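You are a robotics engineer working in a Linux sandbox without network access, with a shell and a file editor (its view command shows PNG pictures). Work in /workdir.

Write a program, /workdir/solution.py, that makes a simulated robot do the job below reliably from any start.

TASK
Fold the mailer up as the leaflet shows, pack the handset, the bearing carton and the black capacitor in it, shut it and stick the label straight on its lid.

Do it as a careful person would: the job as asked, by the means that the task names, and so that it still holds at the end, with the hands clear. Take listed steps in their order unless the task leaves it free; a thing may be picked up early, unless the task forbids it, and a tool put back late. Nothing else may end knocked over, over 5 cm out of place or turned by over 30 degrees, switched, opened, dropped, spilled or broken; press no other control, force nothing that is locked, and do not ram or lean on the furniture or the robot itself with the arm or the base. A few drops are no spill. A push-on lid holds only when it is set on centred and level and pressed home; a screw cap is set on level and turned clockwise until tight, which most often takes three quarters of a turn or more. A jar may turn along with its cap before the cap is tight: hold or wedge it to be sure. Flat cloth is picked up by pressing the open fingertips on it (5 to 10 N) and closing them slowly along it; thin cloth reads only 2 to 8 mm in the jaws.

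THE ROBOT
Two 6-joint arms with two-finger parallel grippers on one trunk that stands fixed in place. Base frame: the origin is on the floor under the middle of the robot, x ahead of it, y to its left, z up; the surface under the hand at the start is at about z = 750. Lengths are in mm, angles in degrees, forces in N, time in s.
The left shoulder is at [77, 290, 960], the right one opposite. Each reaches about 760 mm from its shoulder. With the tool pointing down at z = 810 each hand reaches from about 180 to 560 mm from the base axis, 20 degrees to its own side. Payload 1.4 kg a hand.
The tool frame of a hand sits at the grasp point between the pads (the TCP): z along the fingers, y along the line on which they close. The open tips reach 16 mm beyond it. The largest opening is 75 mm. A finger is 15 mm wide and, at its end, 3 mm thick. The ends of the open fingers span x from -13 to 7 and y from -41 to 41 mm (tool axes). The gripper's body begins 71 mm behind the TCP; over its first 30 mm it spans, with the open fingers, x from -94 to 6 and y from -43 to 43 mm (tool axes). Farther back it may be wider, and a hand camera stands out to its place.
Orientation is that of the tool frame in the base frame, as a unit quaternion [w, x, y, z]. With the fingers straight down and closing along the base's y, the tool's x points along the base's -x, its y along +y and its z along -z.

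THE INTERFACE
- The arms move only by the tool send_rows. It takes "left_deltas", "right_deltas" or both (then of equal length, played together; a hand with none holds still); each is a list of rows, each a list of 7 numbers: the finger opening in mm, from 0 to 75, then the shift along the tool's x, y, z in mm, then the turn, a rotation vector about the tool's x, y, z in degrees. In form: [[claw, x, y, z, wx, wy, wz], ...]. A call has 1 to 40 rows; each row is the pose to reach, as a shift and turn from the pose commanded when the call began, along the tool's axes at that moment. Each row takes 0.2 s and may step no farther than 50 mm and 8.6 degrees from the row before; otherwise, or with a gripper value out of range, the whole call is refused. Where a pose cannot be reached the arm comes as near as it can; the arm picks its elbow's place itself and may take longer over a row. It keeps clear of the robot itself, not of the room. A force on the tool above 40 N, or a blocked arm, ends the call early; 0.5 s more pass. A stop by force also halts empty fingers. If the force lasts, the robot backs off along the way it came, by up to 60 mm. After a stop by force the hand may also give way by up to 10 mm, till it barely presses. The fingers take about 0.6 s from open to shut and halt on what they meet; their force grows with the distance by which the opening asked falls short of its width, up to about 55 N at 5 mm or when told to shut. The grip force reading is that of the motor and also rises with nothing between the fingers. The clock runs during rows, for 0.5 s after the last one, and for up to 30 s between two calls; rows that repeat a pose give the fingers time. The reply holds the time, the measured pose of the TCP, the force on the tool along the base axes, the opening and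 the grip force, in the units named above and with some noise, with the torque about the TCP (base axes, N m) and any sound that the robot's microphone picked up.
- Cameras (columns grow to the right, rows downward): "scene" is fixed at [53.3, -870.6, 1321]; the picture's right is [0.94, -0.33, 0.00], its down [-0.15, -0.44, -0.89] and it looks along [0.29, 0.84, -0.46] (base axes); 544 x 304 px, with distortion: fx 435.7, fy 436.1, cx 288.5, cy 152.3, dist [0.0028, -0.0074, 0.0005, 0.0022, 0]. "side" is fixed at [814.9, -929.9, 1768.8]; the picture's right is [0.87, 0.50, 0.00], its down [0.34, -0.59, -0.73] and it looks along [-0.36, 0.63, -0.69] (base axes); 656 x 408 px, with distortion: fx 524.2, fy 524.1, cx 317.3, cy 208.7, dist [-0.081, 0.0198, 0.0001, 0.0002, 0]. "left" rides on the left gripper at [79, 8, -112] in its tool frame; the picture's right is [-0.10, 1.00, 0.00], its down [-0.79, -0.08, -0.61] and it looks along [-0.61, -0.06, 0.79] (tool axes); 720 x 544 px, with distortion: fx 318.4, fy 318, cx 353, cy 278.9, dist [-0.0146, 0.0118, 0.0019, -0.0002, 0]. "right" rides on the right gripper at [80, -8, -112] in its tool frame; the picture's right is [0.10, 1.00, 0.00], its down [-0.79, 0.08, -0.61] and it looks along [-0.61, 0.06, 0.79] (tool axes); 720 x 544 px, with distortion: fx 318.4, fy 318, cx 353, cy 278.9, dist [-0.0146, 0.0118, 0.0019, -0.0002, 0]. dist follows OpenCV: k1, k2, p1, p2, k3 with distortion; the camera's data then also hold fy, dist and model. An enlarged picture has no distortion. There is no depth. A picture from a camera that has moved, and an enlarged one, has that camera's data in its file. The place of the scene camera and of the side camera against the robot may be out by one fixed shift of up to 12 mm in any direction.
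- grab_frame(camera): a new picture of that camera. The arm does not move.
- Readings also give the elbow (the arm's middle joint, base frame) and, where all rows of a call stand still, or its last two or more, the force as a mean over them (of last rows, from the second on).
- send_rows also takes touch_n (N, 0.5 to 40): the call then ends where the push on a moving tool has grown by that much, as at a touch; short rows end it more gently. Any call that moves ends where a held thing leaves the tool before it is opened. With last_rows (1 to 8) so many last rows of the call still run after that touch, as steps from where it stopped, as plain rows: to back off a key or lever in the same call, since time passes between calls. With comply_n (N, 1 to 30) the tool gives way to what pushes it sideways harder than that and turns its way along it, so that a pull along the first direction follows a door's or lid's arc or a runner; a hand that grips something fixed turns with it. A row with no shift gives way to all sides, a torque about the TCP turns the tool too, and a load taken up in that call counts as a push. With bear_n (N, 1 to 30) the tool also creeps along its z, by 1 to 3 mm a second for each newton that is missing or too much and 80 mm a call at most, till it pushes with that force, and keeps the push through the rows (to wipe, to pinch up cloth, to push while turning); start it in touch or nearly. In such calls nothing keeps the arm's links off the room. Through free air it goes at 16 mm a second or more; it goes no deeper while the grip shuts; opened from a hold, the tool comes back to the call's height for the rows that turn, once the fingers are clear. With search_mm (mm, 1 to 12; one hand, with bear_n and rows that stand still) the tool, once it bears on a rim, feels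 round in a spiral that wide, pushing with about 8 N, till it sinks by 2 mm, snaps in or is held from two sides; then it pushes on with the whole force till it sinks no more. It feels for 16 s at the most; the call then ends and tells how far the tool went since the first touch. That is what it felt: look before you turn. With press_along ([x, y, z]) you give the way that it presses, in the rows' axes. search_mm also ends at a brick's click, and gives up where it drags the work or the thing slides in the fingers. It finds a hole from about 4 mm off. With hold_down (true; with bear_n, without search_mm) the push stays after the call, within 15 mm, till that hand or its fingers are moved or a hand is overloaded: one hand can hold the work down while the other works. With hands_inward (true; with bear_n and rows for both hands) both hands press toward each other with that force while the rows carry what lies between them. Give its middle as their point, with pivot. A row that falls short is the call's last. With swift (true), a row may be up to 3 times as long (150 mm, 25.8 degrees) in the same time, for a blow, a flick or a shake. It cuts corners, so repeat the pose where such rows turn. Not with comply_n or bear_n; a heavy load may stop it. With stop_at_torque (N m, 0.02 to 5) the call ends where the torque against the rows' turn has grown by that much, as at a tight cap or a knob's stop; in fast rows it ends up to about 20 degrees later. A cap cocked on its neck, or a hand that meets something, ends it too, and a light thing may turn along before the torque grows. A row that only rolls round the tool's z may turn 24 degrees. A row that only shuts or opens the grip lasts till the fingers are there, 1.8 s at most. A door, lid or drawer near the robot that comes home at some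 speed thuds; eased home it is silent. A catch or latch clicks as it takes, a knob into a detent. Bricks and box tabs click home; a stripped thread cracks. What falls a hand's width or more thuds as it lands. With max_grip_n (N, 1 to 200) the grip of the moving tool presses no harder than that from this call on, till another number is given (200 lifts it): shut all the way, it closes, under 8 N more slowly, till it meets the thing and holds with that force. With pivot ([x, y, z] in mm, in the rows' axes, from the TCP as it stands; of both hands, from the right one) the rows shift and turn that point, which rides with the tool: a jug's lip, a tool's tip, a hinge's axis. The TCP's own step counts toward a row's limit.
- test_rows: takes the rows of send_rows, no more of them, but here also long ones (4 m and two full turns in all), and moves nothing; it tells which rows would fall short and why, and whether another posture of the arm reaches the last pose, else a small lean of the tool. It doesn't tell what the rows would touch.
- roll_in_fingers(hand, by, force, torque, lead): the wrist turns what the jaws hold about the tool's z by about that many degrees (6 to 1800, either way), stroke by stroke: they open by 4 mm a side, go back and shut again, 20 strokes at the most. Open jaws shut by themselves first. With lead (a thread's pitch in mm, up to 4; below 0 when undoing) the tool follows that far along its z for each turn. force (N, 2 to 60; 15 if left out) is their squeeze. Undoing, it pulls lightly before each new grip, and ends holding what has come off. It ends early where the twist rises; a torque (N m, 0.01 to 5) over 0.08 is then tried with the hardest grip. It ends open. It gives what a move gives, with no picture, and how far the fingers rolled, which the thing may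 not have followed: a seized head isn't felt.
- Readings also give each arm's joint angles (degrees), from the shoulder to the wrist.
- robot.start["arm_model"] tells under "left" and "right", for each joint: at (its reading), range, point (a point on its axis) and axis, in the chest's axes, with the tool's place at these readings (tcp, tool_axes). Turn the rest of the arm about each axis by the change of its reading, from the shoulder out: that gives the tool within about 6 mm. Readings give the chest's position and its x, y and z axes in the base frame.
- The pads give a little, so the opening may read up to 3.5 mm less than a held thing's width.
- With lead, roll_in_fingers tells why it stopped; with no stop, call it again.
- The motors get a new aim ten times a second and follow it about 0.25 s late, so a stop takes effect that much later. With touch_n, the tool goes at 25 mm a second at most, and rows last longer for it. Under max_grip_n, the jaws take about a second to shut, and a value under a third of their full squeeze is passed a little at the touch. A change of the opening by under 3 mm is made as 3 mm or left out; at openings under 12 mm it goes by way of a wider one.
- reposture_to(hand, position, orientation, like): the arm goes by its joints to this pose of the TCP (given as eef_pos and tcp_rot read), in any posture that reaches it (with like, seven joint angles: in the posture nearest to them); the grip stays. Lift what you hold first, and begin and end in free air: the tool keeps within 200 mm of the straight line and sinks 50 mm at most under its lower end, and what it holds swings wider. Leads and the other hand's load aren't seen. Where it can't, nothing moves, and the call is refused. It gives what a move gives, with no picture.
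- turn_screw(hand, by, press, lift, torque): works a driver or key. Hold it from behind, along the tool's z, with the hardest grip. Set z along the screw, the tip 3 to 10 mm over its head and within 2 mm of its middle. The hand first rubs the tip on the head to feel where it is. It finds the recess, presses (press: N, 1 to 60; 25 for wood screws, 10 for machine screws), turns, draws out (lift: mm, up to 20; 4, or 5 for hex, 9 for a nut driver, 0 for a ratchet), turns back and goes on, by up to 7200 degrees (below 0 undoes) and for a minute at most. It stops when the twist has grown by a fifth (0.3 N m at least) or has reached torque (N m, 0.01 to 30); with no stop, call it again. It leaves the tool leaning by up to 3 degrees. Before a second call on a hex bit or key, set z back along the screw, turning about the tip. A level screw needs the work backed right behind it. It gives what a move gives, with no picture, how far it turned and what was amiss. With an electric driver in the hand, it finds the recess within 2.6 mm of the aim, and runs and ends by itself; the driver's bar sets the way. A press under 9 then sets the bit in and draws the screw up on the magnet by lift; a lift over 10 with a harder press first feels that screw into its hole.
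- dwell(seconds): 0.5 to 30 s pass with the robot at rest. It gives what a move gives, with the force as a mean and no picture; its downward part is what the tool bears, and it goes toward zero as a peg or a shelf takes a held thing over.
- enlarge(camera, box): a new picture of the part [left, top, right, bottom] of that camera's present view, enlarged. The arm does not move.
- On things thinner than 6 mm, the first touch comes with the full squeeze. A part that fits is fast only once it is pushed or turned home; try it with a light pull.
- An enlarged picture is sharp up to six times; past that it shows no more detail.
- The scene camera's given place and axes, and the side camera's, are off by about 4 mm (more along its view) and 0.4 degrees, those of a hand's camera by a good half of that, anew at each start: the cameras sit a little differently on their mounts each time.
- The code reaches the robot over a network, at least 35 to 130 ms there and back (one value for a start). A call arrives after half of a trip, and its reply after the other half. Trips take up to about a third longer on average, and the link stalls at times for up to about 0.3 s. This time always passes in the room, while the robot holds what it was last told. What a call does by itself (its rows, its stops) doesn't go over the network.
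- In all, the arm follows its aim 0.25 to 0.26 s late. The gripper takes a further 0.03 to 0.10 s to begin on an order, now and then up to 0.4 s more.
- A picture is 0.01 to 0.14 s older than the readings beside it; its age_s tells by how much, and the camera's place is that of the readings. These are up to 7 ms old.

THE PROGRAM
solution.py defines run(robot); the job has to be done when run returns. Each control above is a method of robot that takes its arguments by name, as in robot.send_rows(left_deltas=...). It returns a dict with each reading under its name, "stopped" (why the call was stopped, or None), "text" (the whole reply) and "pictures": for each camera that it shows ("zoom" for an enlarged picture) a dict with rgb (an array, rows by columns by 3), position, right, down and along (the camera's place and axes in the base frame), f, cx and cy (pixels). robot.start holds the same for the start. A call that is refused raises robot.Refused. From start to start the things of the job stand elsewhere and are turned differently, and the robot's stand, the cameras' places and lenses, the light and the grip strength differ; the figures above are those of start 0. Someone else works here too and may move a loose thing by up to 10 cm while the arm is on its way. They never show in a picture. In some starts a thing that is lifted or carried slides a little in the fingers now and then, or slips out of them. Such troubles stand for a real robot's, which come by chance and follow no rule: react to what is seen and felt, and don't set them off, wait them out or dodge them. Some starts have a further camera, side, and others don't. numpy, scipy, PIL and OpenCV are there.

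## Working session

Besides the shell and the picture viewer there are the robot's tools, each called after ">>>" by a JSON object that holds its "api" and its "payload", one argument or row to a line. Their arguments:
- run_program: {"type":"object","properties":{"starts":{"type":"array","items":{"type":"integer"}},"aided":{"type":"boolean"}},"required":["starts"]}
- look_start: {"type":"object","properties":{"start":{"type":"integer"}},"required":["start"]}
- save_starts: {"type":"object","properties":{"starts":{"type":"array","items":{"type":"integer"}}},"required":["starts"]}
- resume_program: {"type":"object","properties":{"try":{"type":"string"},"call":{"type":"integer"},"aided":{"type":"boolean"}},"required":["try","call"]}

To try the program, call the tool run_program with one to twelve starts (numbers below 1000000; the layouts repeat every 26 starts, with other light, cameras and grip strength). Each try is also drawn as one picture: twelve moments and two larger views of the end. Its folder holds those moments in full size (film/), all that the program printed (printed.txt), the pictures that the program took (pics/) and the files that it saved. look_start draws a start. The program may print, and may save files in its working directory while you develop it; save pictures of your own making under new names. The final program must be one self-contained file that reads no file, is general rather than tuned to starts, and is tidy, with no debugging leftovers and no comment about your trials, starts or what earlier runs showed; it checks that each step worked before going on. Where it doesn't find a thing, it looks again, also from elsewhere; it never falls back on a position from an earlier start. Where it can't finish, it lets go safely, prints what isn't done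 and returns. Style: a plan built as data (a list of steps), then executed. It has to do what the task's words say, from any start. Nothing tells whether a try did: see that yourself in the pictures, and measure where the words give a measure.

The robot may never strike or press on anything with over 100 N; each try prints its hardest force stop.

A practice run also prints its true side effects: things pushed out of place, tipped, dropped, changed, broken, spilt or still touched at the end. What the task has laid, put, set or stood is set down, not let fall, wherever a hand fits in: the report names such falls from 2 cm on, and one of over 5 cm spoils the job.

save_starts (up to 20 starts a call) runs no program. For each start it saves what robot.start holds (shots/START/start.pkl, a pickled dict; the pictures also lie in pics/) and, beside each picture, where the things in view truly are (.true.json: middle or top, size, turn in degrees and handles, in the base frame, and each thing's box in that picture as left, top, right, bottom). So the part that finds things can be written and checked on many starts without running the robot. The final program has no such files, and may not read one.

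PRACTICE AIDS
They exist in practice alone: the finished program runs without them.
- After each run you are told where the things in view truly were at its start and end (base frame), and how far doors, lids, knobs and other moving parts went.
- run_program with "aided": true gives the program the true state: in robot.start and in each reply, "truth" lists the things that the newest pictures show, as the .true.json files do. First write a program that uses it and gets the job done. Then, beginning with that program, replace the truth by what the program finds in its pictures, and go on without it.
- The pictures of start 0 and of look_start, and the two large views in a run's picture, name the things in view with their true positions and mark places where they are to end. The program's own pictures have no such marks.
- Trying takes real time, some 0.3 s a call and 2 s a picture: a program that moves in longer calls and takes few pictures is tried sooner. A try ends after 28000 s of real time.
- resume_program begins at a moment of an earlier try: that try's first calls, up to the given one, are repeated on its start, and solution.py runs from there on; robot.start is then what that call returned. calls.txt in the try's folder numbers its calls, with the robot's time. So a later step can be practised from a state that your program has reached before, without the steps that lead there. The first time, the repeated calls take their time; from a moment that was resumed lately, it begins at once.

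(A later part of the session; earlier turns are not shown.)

```bash
cd /workdir; sed -n 270,540p sol/80_fold.py; cat sol/90_plan.py
```

```text
def place_of(mailer):
    return *mailer.floor[:2, 3], mailer.yaw()


def carry_blank(cell):
    suits = lambda place: possible(back_swing, cell, Mailer(lying(*place), cell.mailer.angles), FIRST_BEND, overfold(92))
    watch(cell, 'right')
    carry(cell, 'left', 'left wing', work_place(cell), suits)
    watch(cell, 'right')
    cell.look(['right'], {'front': 5, 'back': 3, 'lid': 3}, (8, 8, 8, 3, 3, 3))


def floor_points(cell, *spots):
    return [cell.mailer.point('floor', x, y, CARD / 2) for x, y in spots]


def pin_under_lid(cell):
    states = stages(cell.mailer.folded({'back': 70}), 'back', PIN_LEAVES, 10)
    points = floor_points(cell, (5, -50), (0, -68), (-10, -60), (-20, -60))
    return pin_pose(cell, 'right', points, states, (35, 43, 51), (-0.5, -1, 1))


def swing_wing(cell):
    follow, states = holding(cell, 'left', 'left wing'), stages(cell.mailer, 'back', FIRST_BEND, 12)[1:]
    cell.glide('left', [follow(state) for state in states], [3.4 * state.poses['lid'][:3, 2] for state in states])
    cell.mailer = states[-1]


def bend_back_wall(cell):
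    """Press the floor down and swing the wing up as far as this grip allows."""
    high, follow = cell.mailer, holding(cell, 'left', 'left wing')
    front = high.point('floor', -56, 0)
    flat = Mailer(lying(*front[:2], high.yaw()) @ pose((56, 0, 0)), high.angles)
    lowering = [Mailer(blend(high.floor, flat.floor, t), flat.angles | {'back': 32 * t}) for t in (0.33, 0.67, 1)]
    cell.mailer = lowering[-1]
    T = pin_under_lid(cell)
    cell.mailer = high
    presses = [pose(apply(state.floor @ inv(flat.floor), apply(T, TIP)) - apply(T, TIP)) @ T for state in (high, *lowering)]
    cell.travel('right', raised(presses[0], 25), 0)
    cell.glide('right', presses[:1])
    cell.drive({'right': cell.path_through('right', presses[1:], -8 * UP),
                'left': cell.path_through('left', [follow(state) for state in lowering])}, 40)
    cell.glide('right', [T], -PIN_FORCE * UP)
    cell.mailer = lowering[-1]
    swing_wing(cell)
    snap(cell, 'swung', ('side',)); tipinfo(cell, 'left'); tipinfo(cell, 'right')


def retake_wing(cell):
    """Take the wing again if it was lost while the lid was still low."""
    if not cell.pinches('left') and cell.mailer.angles['back'] < 50:
        states = stages(cell.mailer, 'back', FIRST_BEND, 22)
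        bend = cell.mailer.angles['left wing'] + 12
        grip = pinch_poses(cell, 'left', 'left wing', WING_SPOT, states, range(-120, -39, 4), [bend], [-1], 50, ('other hand',))[1]
        come_down(cell, 'right', pin_under_lid(cell), PIN_FORCE)
        pinch(cell, 'left', grip, 50)
        cell.mailer = cell.mailer.folded({'left wing': bend})
        swing_wing(cell)


def raise_back_wall(cell):
    """Shift the grip and fold the lid far over the floor; the finger that holds the floor leaves on the way."""
    if cell.pinches('left'):
        states, poses = back_swing(cell, cell.mailer, FIRST_BEND, overfold(90))
        cell.grip('left', 14)
        cell.glide('left', poses[:1], 3 * states[0].poses['lid'][:3, 2])
    else:
        states, (_, _, *poses) = back_swing(cell, cell.mailer, cell.mailer.angles['back'], overfold(90), 50)
        come_down(cell, 'right', pin_under_lid(cell), PIN_FORCE)
        pinch(cell, 'left', poses[0], 50)
    squeeze(cell, 'left', PINCH_FORCE + 10)
    snap(cell, 'regrasped', ('side',)); tipinfo(cell, 'left'); tipinfo(cell, 'right')
    pinned = sum(state.angles['back'] <= PIN_LEAVES for state in states)
    forces = [3.8 * state.poses['lid'][:3, 2] - 2 * UP for state in states]
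    cell.glide('left', poses[1:pinned], forces[1:pinned])
    cell.mailer = states[pinned - 1]
    snap(cell, 'pin leaves', ('side',)); tipinfo(cell, 'left'); tipinfo(cell, 'right')
    T = cell.arms['right'].target()
    cell.glide('right', [T, backed(raised(T, 8), 110)], ZERO, 90)
    cell.mailer = states[-1]
    watch(cell, 'right')
    snap(cell, 'unpinned')
    cell.glide('left', poses[pinned:], -5 * UP, wait=1)
    snap(cell, 'over', ('scene', 'side', 'right')); tipinfo(cell, 'left')
    cell.wait(4)
    rest = sum(state.angles['back'] < 86 for state in states)
    cell.glide('left', poses[rest:][::-1], ZERO)
    cell.mailer = states[rest].folded({'left wing': 0})
    let_go(cell, 'left')
    cell.mailer = cell.mailer.folded({'back': 88})
    watch(cell, 'left')
    cell.look(HANDS, {'back': 10, 'lid': 6, 'left wing': 12})


def raise_front_wall(cell):
    """Hold the blank down and push the wall over in line with that finger, so that the blank does not turn."""
    states = stages(cell.mailer, 'front', overfold(87))
    T = pin_pose(cell, 'left', floor_points(cell, (26, 93), (22, 93)), states, (34, 42, 51), (0.2, 1, 0))
    come_down(cell, 'left', T, PIN_FORCE + 2)
    fold_over(cell, 'right', 'front', [(-107, 62), (-98, 62)], 87, UPRIGHT, {'back': 3, 'left front ear': 10, 'right front ear': 10})
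    lift_off(cell, 'left')
    watch(cell, 'left')
    cell.look(HANDS, {'front': 3, 'back': 3, 'left front ear': 5, 'right front ear': 5})


def hold_box(cell, hand):
    """Pinch the front wall on the hand's own side and press the box onto the board."""
    if cell.pinches(hand):
        return
    s = SIGN[hand]
    states = [cell.mailer, tilted(cell.mailer, OTHER[hand], CURL[0][0])]
    plan = lambda lean: pinch_poses(cell, hand, 'front', (-102, 41 * s), states, [-s * lean], [89], opening=30)
    grip = first_way(plan, (45, 38, 30))[1]
    pinch(cell, hand, grip)
    cell.glide(hand, [grip], -PIN_FORCE * UP)
    cell.mailer = cell.mailer.folded({'front': 89})
    cell.look(HANDS, {'front': 3}, (4, 4, 0.3, 0.2, 0.2, 2.5))


def release_box(cell, hand):
    if cell.pinches(hand):
        cell.glide(hand, [cell.arms[hand].target()], ZERO)
        let_go(cell, hand)
    watch(cell, hand)
    cell.look(HANDS, {'front': 3, 'back': 3, 'lid': 3})


def shift_box(cell, hand, place):
    """Draw the held box to a place, unless it is about there."""
    wish = place(cell)
    if off_place(place_of(cell.mailer), wish) > 20 or place_of(cell.mailer)[1] < wish[1] - 12:
        park(cell, OTHER[hand])
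        cell.glide(hand, [cell.arms[hand].target()], ZERO)
        carry(cell, hand, 'front', wish, lambda found: found[1] > wish[1] - 12, 4)
        cell.glide(hand, [cell.arms[hand].target()], -PIN_FORCE * UP)
        watch(cell, OTHER[hand])
        cell.look(HANDS, {'front': 3, 'back': 3, 'lid': 3})


def fold_ear(cell, side, wall):
    """Fold an ear in; on a back ear the fingertips rub downward, which keeps its wall upright."""
    s = SIDES[side]
    spot, doubt = ([(88, 124 * s), (73, 124 * s)], 10) if wall == 'back' else ((-73, 120 * s), 3)
    fold_over(cell, side, f'{side} {wall} ear', spot, 88, UPRIGHT, {'back': doubt, 'front': 2})


def square_back_wall(cell, side):
    """A folded wall gives easily backward; push it upright again by the lid's wing."""
    if cell.mailer.angles['back'] > 81:
        return
    wing = f'{side} wing'
    states = stages(cell.mailer, 'back', 95, 10)
    forces = [1.2 * state.poses[wing][:3, 2] for state in states]
    poses = sweep_poses(cell, side, wing, (180, 100 * SIDES[side]), states, forces, (45, 57, 70))
    cell.travel(side, poses[0], 0)
    cell.glide(side, poses[1:3])
    cell.glide(side, poses[3:], forces[1:], 40, wait=0.6)
    cell.mailer = states[-1]
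    snap(cell, 'squared'); tipinfo(cell, side)
    cell.glide(side, poses[-2::-1], ZERO)
    cell.mailer = cell.mailer.folded({'back': 86})
    watch(cell, side)
    cell.look(HANDS, {'back': 10, 'lid': 5, wing: 8})


CURL = ((11, 0, 0), (7, 9, 7), (3, 18, 13), (0, 28, 20), (0, 45, 28), (0, 62, 34), (0, 78, 38), (0, 90, 42))
ROLL = ((42, 52, 14), (70, 54, 14), (92, 54, 14), (112, 48, 12), (135, 38, 7), (157, 22, 0))


def tilted(mailer, side, angle):
    """The box with one side raised."""
    s = SIDES[side]
    return Mailer(mailer.floor @ about((0, -87 * s, 0), rx(s * angle)), mailer.angles)


def curled(mailer, side, outer, inner):
    return mailer.folded({f'{side} outer': outer, f'{side} top': inner / 2, f'{side} inner': inner / 2})


def rolled_in(cell, side):
    angles = cell.mailer.angles
    return angles[f'{side} outer'] > 83 and angles[f'{side} top'] + angles[f'{side} inner'] > 164


def roll_poses(cell, side):
    """How the jaws straddle a raised wall while one finger rolls its inner wall over; the last pose squeezes it."""
    s, box = SIDES[side], cell.mailer
    states = [curled(box, side, 90, inner) for inner, _, _ in ROLL] + [curled(box, side, 90, 180)]
    handled = tuple(f'{side} {part}' for part in ('outer', 'top', 'inner', 'front ear', 'back ear'))

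    def place(lean, k):
        R = box.floor[:3, :3] @ rx(-s * ROLL[k][2] if k < len(ROLL) else 0) @ aim(0, lean, 0)
        if k == len(ROLL):
            return standing(box.point('floor', 0, 83.5 * s, 22), R)
        touch = standing(states[k].point(f'{side} inner', 0, 191 * s, -CARD / 2), R, -states[k].poses[f'{side} inner'][:3, 2])
        return touch @ pose((0, s * ROLL[k][1] / 2, 0))

    return states, cell.choose(side, range(8, 37, 4), place, [cell.obstacles(side, state, handled) for state in states],
                               [opening for _, opening, _ in ROLL] + [10], forces=[ZERO] * len(ROLL) + [-20 * UP])


def seat_tabs(cell, hand, T):
    """Squeeze the rolled wall shut and slide the fingers down it till both tabs click into the floor."""
    wanted = cell.clicks + 2
    for force in (7, 10, 7, 12):
        cell.arms[hand].opening = 0
        insist(cell, hand, T, ZERO, 20, wait=1.2, max_grip_n=15)
        snap(cell, 'squeezed', (OTHER[hand],)); tipinfo(cell, hand)
        insist(cell, hand, raised(T, -14), -1.8 * force * UP, 15, wait=0.6, max_grip_n=force)
        snap(cell, 'slid', (OTHER[hand],)); tipinfo(cell, hand)
        cell.glide(hand, [cell.arms[hand].tool()], ZERO)
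        if cell.clicks >= wanted:
            return
        cell.grip(hand, 16)
        cell.glide(hand, [raised(T, 4)])
    raise Trouble('the tabs do not click into the floor')


def lift_flap(cell, side, follow):
    """Tilt the held box till its flap is seen high enough for a fingertip to get under it; gives the hand's tilt."""
    holder, box, tilt = OTHER[side], cell.mailer, CURL[0][0]
    cell.mailer = tilted(box, side, tilt).folded({f'{holder} outer': max(tilt / 2, box.angles[f'{holder} outer'])})
    height = lambda: cell.mailer.point(f'{side} inner', 0, 212 * SIDES[side])[2]
    wanted = height()
    cell.glide(holder, [follow(box)], ZERO)
    for _ in range(4):
        cell.glide(holder, [follow(tilted(box, side, tilt))], ZERO)
        cell.settle(holder)
        cell.look(HANDS, {'front': 3, f'{side} outer': 2}, (3, 3, 4, 4, 4, 2))
        report(cell, 'tilt %.1f lack %.1f' % (tilt, wanted - height()))
        if height() > wanted - 6:
            return tilt
        tilt += min(5, (wanted - height()) / 5)
    raise Trouble(f'the {side} flap does not come off the board')


def roll_side(cell, side):
    """Tilt the box to get a finger under the flap, curl the flap in over the ears and squeeze it home."""
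    holder, s, box, panel = OTHER[side], SIDES[side], cell.mailer, f'{side} inner'
    follow, inward = holding(cell, holder, 'front', True), -s * box.floor[:3, 1]
    resistance = lambda states: np.array([state.poses[panel][:3, 2] * (1 + state.angles[panel] / 14) for state in states])
    rolled, rolls = roll_poses(cell, side)
    states = [tilted(curled(box, side, outer, inner), side, tilt) for tilt, outer, inner in CURL]
    lowered, forces = sum(tilt > 0 for tilt, _, _ in CURL), resistance(states)
    scale = lift_flap(cell, side, follow) / CURL[0][0]
    lowering = [follow(tilted(box, side, scale * tilt)) for tilt, _, _ in CURL[1:lowered + 1]]
    poses = sweep_poses(cell, side, panel, (0, 191 * s), states, forces, ending=rolls[0][:3, :3])
    cell.travel(side, poses[0], 0)
    cell.glide(side, poses[1:3])
    cell.drive({side: cell.path_through(side, poses[3:lowered + 3], forces[1:lowered + 1]),
                holder: cell.path_through(holder, lowering)}, 40)
    cell.glide(holder, [follow(box)], -PIN_FORCE * UP)
    cell.glide(side, poses[lowered + 3:], forces[lowered + 1:])
    drift = pose((cell.arms[holder].tip() - apply(follow(box), TIP)) * (1, 1, 0))
    cell.mailer = states[-1].moved(drift)
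    cell.look([holder], {f'{side} top': 8, panel: 8}, (3, 3, 0.3, 0.2, 0.2, 2))
    drift = cell.mailer.floor @ inv(box.floor)
    snap(cell, 'upright', ()); tipinfo(cell, side)
    forces = resistance(rolled) + 2.5 * inward
    cell.arms[side].opening = 13
    for k, (inner, opening, _) in enumerate(ROLL):
        insist(cell, side, drift @ rolls[k], forces[k] if inner < 120 else -3 * UP, 40, opening=opening)
    cell.glide(holder, [cell.arms[holder].tool()], -2 * UP)
    cell.mailer = rolled[-1].moved(drift)
    seat_tabs(cell, side, drift @ rolls[-1])
    let_go(cell, side, 30, 75)
    watch(cell, side)
    cell.look(HANDS, {f'{side} outer': 3, f'{side} inner': 8, 'back': 2, 'lid': 3})
# ---------------------------------------------------------------------------- the plan

Stage = namedtuple('Stage', 'job done creases steps')      # creases: those that a mishap in this stage may leave anywhere


def bent(*limits):
    """The check that creases, each followed by its least angle, are folded."""
    return lambda cell: all(cell.mailer.angles[crease] > least for crease, least in zip(limits[::2], limits[1::2]))


def side_stage(side, place):
    holder = OTHER[side]
    parts = [f'{side} {part}' for part in ('outer', 'top', 'inner', 'back ear', 'front ear')]
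    return Stage(f'fold the {side} ears in and roll the {side} wall over them', lambda cell: rolled_in(cell, side), ['back', *parts],
                 [(hold_box, holder), (shift_box, holder, place), (square_back_wall, side), (fold_ear, side, 'back'),
                  (fold_ear, side, 'front'), (square_back_wall, side), (roll_side, side)])


def packing_stage(name):
    return Stage(f'pack the {name}', lambda cell: packed(cell, name) and not still_to_slide(cell, name), [],
                 [(park, 'right'), (put_in, name), (slide_over, name)])


PLAN = [
    Stage('find the mailer, the items and the label', lambda cell: cell.label is not None, None,
          [(find_mailer,), (calibrate_arms,), (survey,)]),
    Stage('clear the space', lambda cell: not in_the_way(cell), [], [(clear_space,)]),
    Stage('lift the lid off the board', bent('back', 15), ['front', 'back', 'left wing'],
          [(slide_to_edge,), (clear_space,), (tip_blank,), (take_wing,), (bend_front_wall,), (carry_blank,), (bend_back_wall,)]),
    Stage('fold the back wall up', bent('back', UPRIGHT), ['back', 'lid', 'left wing'], [(retake_wing,), (raise_back_wall,)]),
    Stage('fold the front wall up', bent('front', UPRIGHT), ['front'], [(raise_front_wall,)]),
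    side_stage('left', work_place),
    Stage('let the box go', lambda cell: not cell.pinches('right'), [], [(release_box, 'right')]),
    side_stage('right', place_off_feeder),
    Stage('draw the box to where it is packed', lambda cell: off_place(place_of(cell.mailer), packing_place(cell)) < 60, [],
          [(hold_box, 'left'), (shift_box, 'left', packing_place), (release_box, 'left')]),
    *map(packing_stage, PLACES),
    Stage('fold the tuck and the right wing in', bent('tuck', FLAPS['tuck'][2], 'right wing', FLAPS['right wing'][2]),
          ['lid', 'tuck', 'right wing'],
          [(look_at_box,), (hold_lid, 'left', 'left wing'), (fold_flap, 'right', 'tuck'), (fold_flap, 'right', 'right wing'),
           (release_lid, 'left')]),
    Stage('fold the left wing in', bent('left wing', FLAPS['left wing'][2]), ['lid', 'tuck', 'left wing'],
          [(hold_lid, 'right', 'tuck'), (fold_flap, 'left', 'left wing'), (release_lid, 'right')]),
    Stage('shut the lid', bent('lid', SHUT - 4), ['lid', 'tuck'], [(shut_lid,), (press_lid,)]),
    Stage('peel the label off its feeder', lambda cell: cell.label_grip is not None, [], [(peel_label,)]),
    Stage('stick the label on the lid', lambda cell: cell.labelled, [], [(lay_label,), (stick_label,), (smooth_label,)]),
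    Stage('leave the lid shut', bent('lid', SHUT - 4), ['lid'], [(shut_lid,), (press_lid,)]),
]


# ---------------------------------------------------------------------------- carrying it out

ATTEMPTS = 5


def free_hand(cell, hand):
    """Stop pressing, let go and draw back."""
    arm = cell.arms[hand]
    insist(cell, hand, arm.tool(), ZERO, 60)
    if arm.tip()[2] < BOARD_Z + 100 or cell.touches(hand):
        cell.grip(hand, min(75, arm.width + 14))
        for distance in (70, 35):
            with suppress(Trouble):
                return insist(cell, hand, backed(arm.target(), distance), ZERO, 60)


def recover(cell, creases):
    """After a mishap: free the hands, but for one that holds the label, and see how the mailer lies now."""
    hands = [hand for hand in HANDS if hand == 'left' or cell.label_grip is None]
    for hand in hands:
        free_hand(cell, hand)
    if creases is None:
        return
    cell.mailer = cell.mailer.level()
    for height in (30, 110):
        with suppress(Trouble):
            for hand in hands:
                watch(cell, hand, height)
            cell.look(hands, dict.fromkeys(creases, 22), (30, 30, 0.3, 0.2, 0.2, 12))
            return cell.look(hands, dict.fromkeys(creases, 5))
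    raise Trouble('the mailer is not to be seen')


def perform(cell, action, *arguments):
    action(cell, *arguments)


def carry_out(cell, stage):
    """Take a stage's steps and check its result; after a mishap, look again and try anew."""
    for _ in range(ATTEMPTS):
        try:
            for step in stage.steps:
                perform(cell, *step)
            if stage.done(cell):
                return True
            raise Trouble('the result is not as it should be')
        except (Trouble, cell.robot.Refused) as trouble:
            print(f'Trying to {stage.job}: {trouble}')
        with suppress(Trouble, cell.robot.Refused):
            recover(cell, stage.creases)
            if stage.done(cell):
                return True
    return False


def run(robot):
    cell = Cell(robot)
    for number, stage in enumerate(PLAN):
        if not carry_out(cell, stage):
            print('Not done: ' + '; '.join(later.job for later in PLAN[number:]) + '.')
            break
    else:
        print('The mailer is folded, packed, shut and labelled.')
    for hand, action in product(HANDS, (free_hand, park)):
        with suppress(Trouble, robot.Refused):
            action(cell, hand)
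```

```bash
cd /workdir; cat mk.py; ls dev exp | head -150; cat dev/lg.sh; cat dev/ed.py
```

```text
"""mk.py [final] [stop=K] [from=RUNDIR:K] [extra.py ...] -> solution.py"""
import sys,glob,pickle,re
a=sys.argv[1:]; out='\n\n'.join(open(f).read() for f in sorted(glob.glob('/workdir/sol/*.py')))
if 'final' in a:
    out=''.join(l for l in out.splitlines(True) if not re.match(r"\s+(snap\(|tipinfo\(|report\(|print\('   )",l))
else:
    o=dict(x.split('=') for x in a if '=' in x); R=None
    if 'from' in o:
        r,k=o['from'].split(':'); R=(r,int(k)); f='/workdir/runs/%s/ck%02d.pkl'%R
        print('resume try',r,'call',pickle.load(open(f,'rb'))['n'])
    out+=open('/workdir/dev/harness.py').read()+'\nRESUME=%r\nSTOP=%s\nTRIES=%s\n'%(R,o.get('stop'),o.get('tries',2))
    for x in a:
        if x.endswith('.py'): out+=open(x).read()
compile(out,'s','exec'); open('/workdir/solution.py','w').write(out)
dev:
A.txt
B.txt
arm0.py
close_0.pkl
close_1.pkl
close_2.pkl
col.py
d0.txt
d1.txt
dry.py
dry2.py
dryA.txt
dryB.txt
dry_rest.txt
dryall.sh
e1.py
e11.py
e12.py
e13.py
e14.py
e15.py
e16.py
e17.py
e18.py
e19.py
e2.py
e20.py
e21.py
ed.py
f1.py
f10.py
f11.py
f12.py
f13.py
f14.py
f2.py
f3.py
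f4.py
f5.py
f6.py
f7.py
f8.py
f9.py
ff.py
geo.py
harness.py
kin1.py
kin2.py
kin3.py
lg.py
lg.sh
lib.py
m.png
mont.py
n.png
pnp.py
pr.py
pr10.py
pr2.py
pr3.py
pr4.py
pr5.py
pr6.py
pr9.py
probe.pkl
probe.py
probe2.py
probe3.py
probe4.py
probe5.py
q.pkl
rect.py
shots.py
sph.pkl
sph0.pkl
sph1.pkl
sph9.pkl
st
stiff.py
summ.py
t1.py
t2.py
t3.py
t4.py
t5.py
t6.py
t7.py
t8.py
tips.py
tr.py
v.py
z.py
zz.py

exp:
84_astride.py.txt
adrift.py
e1.py
e10.py
e11.py
e12.py
e13.py
e2.py
e20.py
e21.py
e22.py
e23.py
e24.py
e25.py
e3.py
e30.py
e4.py
e5.py
e6.py
e7.py
e8.py
e9.py
lablib.py
p1.py
probe.py
q.py
s1.py
# lg.sh run from_pattern lines
awk "/$2/{p=1} p" runs/$1/detail.txt | grep -v "VERDICT.*joint [46]" | grep -v MOVED | sed -e 's/ M \[[^]]*\] yaw [-0-9.]*//' -e 's/real [0-9]* cpu [0-9]*//' -e 's/  */ /g' | cut -c1-${4:-200} | head -$3
import glob
def sub(old,new,count=1):
    hits=[f for f in sorted(glob.glob('/workdir/sol/*.py')) if old in open(f).read()]
    assert len(hits)==1,(old,hits)
    s=open(hits[0]).read(); assert count==0 or s.count(old)==count,(old,s.count(old))
    open(hits[0],'w').write(s.replace(old,new))
```

```bash
cd /workdir; ls runs | tail -30; ls runs/080_start2; cat runs/080_start2/printed.txt | cut -c1-200 | head -40
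```

```text
076_start22
076_start3
077_start0
077_start1
077_start11
077_start12
077_start17
077_start2
077_start20
077_start22
077_start23
077_start3
077_start5
077_start7
078_start0
078_start1
078_start2
079_start2
080_start10
080_start12
080_start15
080_start18
080_start2
080_start20
080_start21
080_start24
080_start4
080_start6
080_start8
080_start9
calls.txt
ck00.pkl
ck01.pkl
ck02.pkl
ck03.pkl
ck04.pkl
ck05.pkl
ck06.pkl
ck07.pkl
ck08.pkl
ck09.pkl
ck10.pkl
ck11.pkl
ck12.pkl
ck13.pkl
ck14.pkl
ck15.pkl
ck16.pkl
ck17.pkl
ck18.pkl
ck19.pkl
ck20.pkl
detail.txt
film
film.png
log.pkl
pics
printed.txt
solution.py
v0007.pkl
v0010.pkl
v0013.pkl
v0016.pkl
v0021.pkl
v0024.pkl
v0027.pkl
v0032.pkl
v0035.pkl
v0038.pkl
v0041.pkl
v0044.pkl
v0047.pkl
v0050.pkl
v0053.pkl
v0054.pkl
v0057.pkl
v0060.pkl
v0065.pkl
v0068.pkl
v0073.pkl
v0078.pkl
v0091.pkl
v0106.pkl
v0113.pkl
v0118.pkl
v0119.pkl
v0120.pkl
v0145.pkl
v0146.pkl
v0147.pkl
v0154.pkl
v0155.pkl
v0156.pkl
v0169.pkl
v0170.pkl
v0171.pkl
v0206.pkl
v0207.pkl
v0208.pkl
v0219.pkl
v0226.pkl
v0229.pkl
v0234.pkl
v0235.pkl
v0238.pkl
v0239.pkl
v0240.pkl
v0250.pkl
v0251.pkl
v0252.pkl
v0253.pkl
v0256.pkl
v0257.pkl
v0258.pkl
v0286.pkl
v0287.pkl
v0288.pkl
v0289.pkl
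v0294.pkl
v0295.pkl
v0296.pkl
v0297.pkl
v0300.pkl
v0301.pkl
v0302.pkl
v0311.pkl
v0312.pkl
v0313.pkl
v0314.pkl
v0325.pkl
v0326.pkl
v0327.pkl
v0328.pkl
v0360.pkl
v0361.pkl
v0362.pkl
v0363.pkl
v0387.pkl
v0388.pkl
v0389.pkl
v0390.pkl
v0418.pkl
v0419.pkl
v0420.pkl
v0421.pkl
v0431.pkl
v0432.pkl
v0437.pkl
v0438.pkl
v0439.pkl
v0440.pkl
v0450.pkl
v0451.pkl
v0452.pkl
v0453.pkl
v0460.pkl
v0461.pkl
v0462.pkl
v0463.pkl
v0470.pkl
v0471.pkl
v0472.pkl
v0473.pkl
v0485.pkl
v0486.pkl
v0487.pkl
v0505.pkl
v0508.pkl
v0517.pkl
v0520.pkl
v0529.pkl
v0532.pkl
v0541.pkl
v0544.pkl
v0551.pkl
v0552.pkl
v0553.pkl
v0554.pkl
v0571.pkl
v0572.pkl
v0573.pkl
v0574.pkl
v0575.pkl
v0576.pkl
v0577.pkl
v0578.pkl
v0581.pkl
v0582.pkl
v0583.pkl
v0592.pkl
v0593.pkl
v0594.pkl
v0595.pkl
v0603.pkl
v0604.pkl
v0609.pkl
v0610.pkl
v0611.pkl
v0612.pkl
v0622.pkl
v0623.pkl
v0624.pkl
v0625.pkl
v0632.pkl
v0633.pkl
v0634.pkl
v0635.pkl
v0647.pkl
v0648.pkl
v0649.pkl
v0667.pkl
v0670.pkl
v0679.pkl
v0682.pkl
v0691.pkl
v0694.pkl
v0703.pkl
v0706.pkl
v0713.pkl
v0714.pkl
v0715.pkl
v0716.pkl
v0733.pkl
v0734.pkl
v0735.pkl
v0736.pkl
v0737.pkl
v0738.pkl
v0739.pkl
v0740.pkl
v0749.pkl
Trying to fold the left ears in and roll the left wall over them: stopped in row 3 (left hand): the held thing left the tool; the commanded pose is no
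Trying to fold the left ears in and roll the left wall over them: the tabs do not click into the floor
Not done: fold the left ears in and roll the left wall over them; let the box go; fold the right ears in and roll the right wall over them; draw the b
```

```bash
cd /workdir; cat dev/harness.py; cat dev/f3.py dev/f14.py dev/tr.py dev/v.py
```

```text
# ======== dev harness
final_run=run
import pickle, time, traceback, glob, os
np.set_printoptions(precision=1, suppress=True, linewidth=220)
import builtins
def print(*a,**k):
    t=' '.join(map(str,a))
    if LOGGING: open('detail.txt','a').write(t+'\n')
    if not LOGGING or t.startswith(('Trying','Not done','The mailer','   label-lid')): builtins.print(t[:150] if LOGGING else t,**k)
LOGGING=False
class Spy:
    def __init__(s, robot, n=0):
        s._r=robot; s.start=robot.start; s.Refused=robot.Refused; s.n=n; s.truth=robot.start.get('truth'); s.clock=0; s.pic=None; s.log=[]
    def __getattr__(s, name):
        f=getattr(s._r,name)
        def call(**k):
            r=f(**k); s.n+=1
            if r.get('truth') is not None: s.truth=r['truth']
            s.clock=r.get('clock',s.clock)
            for t in r.get('truth') or []:
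                if t['name'] in ('mailer','label',*ITEMS):
                    p=np.array(t['centre']); o=s.__dict__.setdefault('last',{}).get(t['name'],p); s.last[t['name']]=p
                    if np.linalg.norm(p-o)>12: print('   MOVED',s.n,t['name'],o,'->',p,'yaw',t['yaw'],'tilt',t['tilt'])
            if r.get('pictures'): s.pic=list(r['pictures'].values())[0]
            for key in r:
                if 'sound' in key or 'heard' in key: print('   SOUND',s.n,key,r[key])
            if name=='test_rows' and 'every row' not in r['text']: print('   VERDICT',s.n,r['text'][:200].replace('\n',' '))
            if name=='send_rows':
                t=r['text'].split('clock')[0].strip()
                if t or r['stopped']: print('   TEXT',s.n,r['stopped'],t[:400])
                for l in r['text'].split('\n'):
                    if 'out of reach' in l or 'leant' in l: print('   REACH',s.n,l[:220])
                s.log.append((s.n,{a:b for a,b in r.items() if a not in('pictures',)}))
            return r
        return call
def state_of(cell):
    d=dict(cell.__dict__); d.pop('robot'); d['arms']={h:dict(a.__dict__) for h,a in cell.arms.items()}
    d['mailer']=None if cell.mailer is None else (cell.mailer.floor,cell.mailer.angles); return d
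def restore(cell,d):
    d=dict(d); arms={}; d.setdefault('clicks',0); d.setdefault('end',400. if d['label'] is None else d['label'][1,3]+760); d.setdefault('labelled',False); d.setdefault('label_grip',None)
    for h,a in d['arms'].items(): arms[h]=Arm(h); arms[h].__dict__.update(a)
    d['arms']=arms; d['mailer']=d['mailer'] and Mailer(*d['mailer']); cell.__dict__.update(d)
TNAME={'front wall':'front','back wall':'back','lid':'lid','tuck flap':'tuck'}
def true_state(cell):
    fl=None; ang={}
    for t in cell.robot.truth or []:
        n=t['name']
        if n=='mailer': fl=(np.array(t['centre']),t['yaw']+90,t['tilt'])
        elif n.startswith('mailer ') and 'now' in t:
            k=n[7:]; k=TNAME.get(k,k).replace(' outer wall',' outer').replace(' inner wall',' inner').replace(' wall top',' top').replace(' lid wing',' wing'); ang[k]=t['now']
    return fl,ang
def short(n): return ''.join(w[0] for w in n.split()).upper() if ' ' in n else n
def report(cell,tag=''):
    m=cell.mailer; fl,ang=true_state(cell); s='   [%d t%.0f %s]'%(cell.robot.n,cell.robot.clock,tag)
    if m is not None:
        s+=' M %s yaw %.1f'%(m.floor[:3,3],m.yaw())
        if fl is not None:
            W=getattr(cell,'to_world',np.eye(4)); s+=' (true %s %.0f tilt %s)'%(apply(W,fl[0]),wrap(fl[1]+yaw_of(W)),fl[2])
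        s+=' '+' '.join('%s %.0f/%s'%(short(n),m.angles.get(n,-999),'%.0f'%ang[n] if n in ang else '?') for n in list(CREASES)+[k for k in ang if k not in CREASES] if (abs(m.angles.get(n,9))>2.5 or abs(ang.get(n,0))>2.5) and not (m.angles['left inner']>45 and m.angles['right inner']>45 and not cell.items.get('handset',np.eye(4))[2,3]<762.5 and n.split()[-1] in ('ear','outer','top','inner')))
    print(s)
def tipinfo(cell,h,tag=''):
    a=cell.arms[h]; print('   [%d %s] %s tip(m) %s miss %s F %s w %.1f'%(cell.robot.n,tag,h[0],apply(inv(cell.mailer.floor),a.tip()),cell.miss(h),a.force,a.width))
_view=Cell.view
def spy_view(cell,camera,*a):
    v=_view(cell,camera,*a)
    if isinstance(cell.robot,Spy):
        st=state_of(cell); st.pop('fixed')
        pickle.dump(dict(pic=cell.robot.pic,camera=v.camera,clear=np.packbits(v.clear),name=camera,state=st,truth=cell.robot.truth),open('v%04d.pkl'%cell.robot.n,'wb'))
    return v
Cell.view=spy_view
def snap(cell,tag='',cams=('scene','side')):
    if not cams: cell.robot.grab_frame(camera='scene')
    for c in cams:
        if c in HANDS or c in cell.fixed: cell.view(c)
    report(cell,tag)
def run(robot):
    global PLAN, recover, ATTEMPTS, LOGGING
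    LOGGING=True
    k0=0; flat=[(i,st) for i,S in enumerate(PLAN) for st in S.steps]; ATTEMPTS=TRIES
    if RESUME:
        run_,k0=RESUME; ck=pickle.load(open(glob.glob('/workdir/runs/%s/ck%02d.pkl'%(run_,k0))[0],'rb'))
        cell=Cell.__new__(Cell); restore(cell,ck['state']); cell.robot=Spy(robot,ck['n'])
    else: cell=Cell(Spy(robot))
    class Stop(BaseException): pass
    skip=[k0]
    def wrapped(k,action):
        def go(cell,*args):
            if k<skip[0]: return
            skip[0]=0
            if not os.path.exists('ck%02d.pkl'%k): pickle.dump(dict(state=state_of(cell),n=cell.robot.n),open('ck%02d.pkl'%k,'wb'))
            if k==STOP: raise Stop
            t=time.time(); c=time.process_time(); n=cell.robot.n; print('== %d %s %s (call %d)'%(k,action.__name__,' '.join(getattr(a,'__name__',a) for a in args),cell.robot.n))
            try: action(cell,*args)
            except Exception as e:
                print('FAILED',repr(e),[f.name+':'+str(f.lineno) for f in traceback.extract_tb(e.__traceback__)][1:])
                for h in HANDS: cell.mailer and tipinfo(cell,h)
                try: snap(cell,'fail',('scene','side','left','right'))
                except Exception as e2: print(repr(e2))
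                raise
            finally: pickle.dump(cell.robot.log,open('log.pkl','wb'))
            if action is calibrate_arms:
                fl,_=true_state(cell)
                if fl is not None: cell.to_world=cell.mailer.floor@inv(lying(fl[0][0],fl[0][1],fl[1]))
            if cell.robot.n>n and action is not park: report(cell,'real %.0f cpu %.0f'%(time.time()-t,time.process_time()-c))
        return go
    PLAN=[S._replace(steps=[(wrapped(k,st[0]),*st[1:]) for k,(j,st) in enumerate(flat) if j==i]) for i,S in enumerate(PLAN) if i>=flat[k0][0]]
    _recover=recover
    def recover(cell,creases):
        try: _recover(cell,creases)
        except Exception as e:
            print('RECOVERY FAILED',repr(e),[f.name+':'+str(f.lineno) for f in traceback.extract_tb(e.__traceback__)][1:]); raise
        finally: report(cell,'recovered')
    globals()['Cell']=lambda r:cell
    try: final_run(cell.robot)
    except Stop: pass
    snap(cell,'end',('side',))
    T={t['name']:t for t in cell.robot.truth or []}
    if 'label' in T and 'mailer lid' in T and hasattr(cell,'to_world'):
        t=T['label']; y=T['mailer']['yaw']+90 if 'mailer' in T else cell.mailer.yaw()-yaw_of(cell.to_world)
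        print('   label-lid',rz(-y)@(np.subtract(t['centre'],T['mailer lid']['centre'])),'yaw %.0f'%wrap(t['yaw']+90-y,90),'tilt',t['tilt'])
exec(open('/workdir/dev/dry.py').read().split("if __name__")[0])
def real(r,k):
    c=load_cell(r,k); s=int(r.split('start')[1])%26; c.robot=Fake(start(s)); c.robot.T={h:a.command for h,a in c.arms.items()}; c.robot.w={h:a.width for h,a in c.arms.items()}; return c
exec(open('/workdir/dev/lib.py').read())
FLEX=np.radians(SAG*STIFFNESS)
rows=[]
for d in sorted(glob.glob('/workdir/runs/0[78][07]_start*')):
    last=None
    for f in sorted(glob.glob(d+'/v0[123]*.pkl'))[::2]:
        st=pickle.load(open(f,'rb'))['state']
        for h,a in st['arms'].items():
            A=Arm(h); A.__dict__.update(a)
            if A.opening==0 and A.width<0.4 and np.abs(A.lead).max()>4:
                low=lambda T:apply(T,FINGER_ENDS)[:,2].min()-BOARD_Z-CARD
                if abs(low(A.target()))<0.5 and (last is None or np.abs(A.goal-last).max()>1):
                    last=A.goal; tau=A.goal+A.lead-A.joints
                    J=[(low(A.tool(A.joints-0.1*np.eye(6)[i]))-low(A.tool()))/0.1*tau[i] for i in range(6)]
                    rows.append((low(A.tool()),low(A.tool(A.joints-FLEX*tau)),*J))
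R=np.array(rows); print(len(R),R[:,:2].mean(0),R[:,:2].std(0)); print(np.round(R[:,:2].T,1))
# tr.py run ck first last hand : fingertip track in the mailer's frame
exec(open('/workdir/dev/lib.py').read())
r,k,a,b,h=sys.argv[1],int(sys.argv[2]),int(sys.argv[3]),int(sys.argv[4]),sys.argv[5]
c=load_cell(r,k); F=inv(c.mailer.floor); arm=c.arms[h]
for n,d in pickle.load(open(rundir(r)+'/log.pkl','rb')):
    if a<=n<=b:
        T=F@arm.tool(inverse(h,read_pose(d,h))); z=T[:3,2]; lean=np.degrees(np.arccos(-z[2])); hd=np.degrees(np.arctan2(z[1],z[0]))
        print(n,'t%.0f'%d['clock'],apply(T,TIP),'h%.0f l%.0f s%.0f'%(hd,lean,-yaw_of(pose(rotation=aim(hd,lean,0).T@T[:3,:3]))),'F',np.array(d[h+'_ft_force']),'w',d[h+'_gripper_width'],d['stopped'] or '')
# v.py run cols width [o] n n n-m ...   (o: overlay belief)
exec(open('/workdir/dev/lib.py').read())
r=sys.argv[1]; a=sys.argv[4:]; N=view_numbers(r); sel=[]
for x in a:
    if x=='o': continue
    if x.startswith('-'): sel+=N[int(x):]
    elif '-' in x: lo,hi=map(int,x.split('-')); sel+=[n for n in N if lo<=n<=hi]
    else: sel.append(int(x))
ims=[]
for n in sel:
    v,c=load_view(r,n); ims.append(label_im(overlay(v,c.mailer) if 'o' in a else v.raw[:,:,::-1].copy(),'%d %s'%(n,v.name)))
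sheet(ims,int(sys.argv[2]),int(sys.argv[3])); print(sel)
```

```bash
cd /workdir; for r in runs/077_start* runs/078_* runs/079_*; do echo "#### $r"; (cat $r/detail.txt 2>/dev/null || cat $r/printed.txt) | grep -E "^(==|FAILED|Not done|The mailer)" | awk '/^==/{l=$2" "$3" "$4" "$5} /^FAILED/{print l": "substr($0,8,110)} /^The mailer/{print "OK"}'; done
```

```text
#### runs/077_start0
12 raise_front_wall (call 194): Trouble('the right hand has no room for its work') ['raise_front_wall:1908', 'fold_over:1560', 'sweep:1538', '
12 raise_front_wall (call 230): Trouble('the right hand has no room for its work') ['raise_front_wall:1908', 'fold_over:1560', 'sweep:1538', '
12 raise_front_wall (call 265): Trouble('the right hand has no room for its work') ['raise_front_wall:1908', 'fold_over:1560', 'sweep:1538', '
#### runs/077_start1
12 raise_front_wall (call 232): Trouble('stopped in row 5 (right hand): the force on the tool passed its limit at 40 N (the readings are from 
17 roll_side left (call: Trouble('the left hand has no room for its work') ['roll_side:2041', 'roll_poses:1997', 'choose:959']
13 hold_box right (call: Trouble('the right hand has no room for its work') ['hold_box:1918', 'pinch_poses:1405', 'choose:959']
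13 hold_box right (call: Trouble('the right hand has no room for its work') ['hold_box:1918', 'pinch_poses:1405', 'choose:959']
#### runs/077_start11
12 raise_front_wall (call 236): Trouble('stopped in row 5 (right hand): the force on the tool passed its limit at 40 N (the readings are from 
14 fold_ear left back: Trouble('the left back ear does not stay folded') ['fold_ear:1945', 'fold_over:1564']
16 square_back_wall left (call: Trouble('the left hand has no room for its work') ['square_back_wall:1953', 'sweep_poses:1502', 'choose:959']
13 hold_box right (call: Trouble('the mailer is not where it should be') ['hold_box:1919', 'pinch:1416', 'approach:1120', 'look:1173']
#### runs/077_start12
4 slide_to_edge (call 149): Trouble('a move is out of reach: right hand would fall short: row 9 (row 9: the arm would meet the other arm; 
12 raise_front_wall (call 362): Trouble('the right hand has no room for its work') ['raise_front_wall:1908', 'fold_over:1560', 'sweep:1538', '
12 raise_front_wall (call 397): Trouble('the right hand has no room for its work') ['raise_front_wall:1908', 'fold_over:1560', 'sweep:1538', '
12 raise_front_wall (call 431): Trouble('the right hand has no room for its work') ['raise_front_wall:1908', 'fold_over:1560', 'sweep:1538', '
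#### runs/077_start17
12 raise_front_wall (call 275): Trouble('the front does not stay folded') ['raise_front_wall:1908', 'fold_over:1564']
17 roll_side left (call: Trouble('the left hand has no room for its work') ['roll_side:2041', 'roll_poses:1997', 'choose:959']
OK
#### runs/077_start2
3 clear_space (call 79): Slip('stopped in row 10 (left hand): the held thing left the tool; the commanded pose is now the measured one'
12 raise_front_wall (call 373): Trouble('the front does not stay folded') ['raise_front_wall:1908', 'fold_over:1564']
17 roll_side left (call: Trouble('a move is out of reach: left hand would fall short: row 17, 18, 19, 20, 21, 22, 23, 24, 25, 26 (row 1
21 fold_ear right back: Trouble('the right hand has no room for its work') ['fold_ear:1945', 'fold_over:1560', 'sweep:1538', 'sweep_po
21 fold_ear right back: Trouble('the right hand has no room for its work') ['fold_ear:1945', 'fold_over:1560', 'sweep:1538', 'sweep_po
21 fold_ear right back: Trouble('the right hand has no room for its work') ['fold_ear:1945', 'fold_over:1560', 'sweep:1538', 'sweep_po
#### runs/077_start20
2 survey (call 54): Trouble('not all items are to be seen') ['survey:1304', 'find_items:1284']
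2 survey (call 131): Trouble('not all items are to be seen') ['survey:1304', 'find_items:1284']
2 survey (call 208): Trouble('not all items are to be seen') ['survey:1304', 'find_items:1284']
#### runs/077_start22
3 clear_space (call 68): Trouble('there is no free place for the black capacitor') ['clear_space:2187', 'set_aside:2171']
3 clear_space (call 128): Trouble('there is no free place for the black capacitor') ['clear_space:2187', 'set_aside:2171']
3 clear_space (call 148): Trouble('there is no free place for the black capacitor') ['clear_space:2187', 'set_aside:2171']
#### runs/077_start23
4 slide_to_edge (call 106): Trouble('a move is out of reach: right hand would fall short: row 16, 17 (row 16: the arm would meet the other
4 slide_to_edge (call 142): Trouble('a move is out of reach: right hand would fall short: row 8, 9 (row 8: the arm would meet the other ar
4 slide_to_edge (call 178): Trouble('a move is out of reach: right hand would fall short: row 8, 9 (row 8: the arm would meet the other ar
#### runs/077_start3
7 bend_front_wall (call 129): Trouble('the right hand has no room for its work') ['bend_front_wall:1765', 'pin_pose:1389', 'choose:959']
5 tip_blank (call 195): Trouble("a move is out of reach: right hand would fall short: row 13 (row 13: the arm would meet the robot's b
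5 tip_blank (call 218): Trouble('the right hand has no room for its work') ['tip_blank:1726', 'pin_pose:1389', 'choose:959']
#### runs/077_start5
12 raise_front_wall (call 230): Trouble('the right hand has no room for its work') ['raise_front_wall:1908', 'fold_over:1560', 'sweep:1538', '
12 raise_front_wall (call 266): Trouble('the right hand has no room for its work') ['raise_front_wall:1908', 'fold_over:1560', 'sweep:1538', '
12 raise_front_wall (call 300): Trouble('the right hand has no room for its work') ['raise_front_wall:1908', 'fold_over:1560', 'sweep:1538', '
#### runs/077_start7
4 slide_to_edge (call 100): Trouble('a move is out of reach: right hand would fall short: row 15, 16, 17 (row 15: the arm would meet the o
4 slide_to_edge (call 157): Trouble('a move is out of reach: right hand would fall short: row 8, 9, 10, 11 (row 8: the arm would meet the 
4 slide_to_edge (call 178): Trouble('the right hand finds no way to [298. -73. 804.]') ['slide_to_edge:1703', 'come_down:1369', 'approach:
#### runs/078_start0
#### runs/078_start1
#### runs/078_start2
#### runs/079_start2
```

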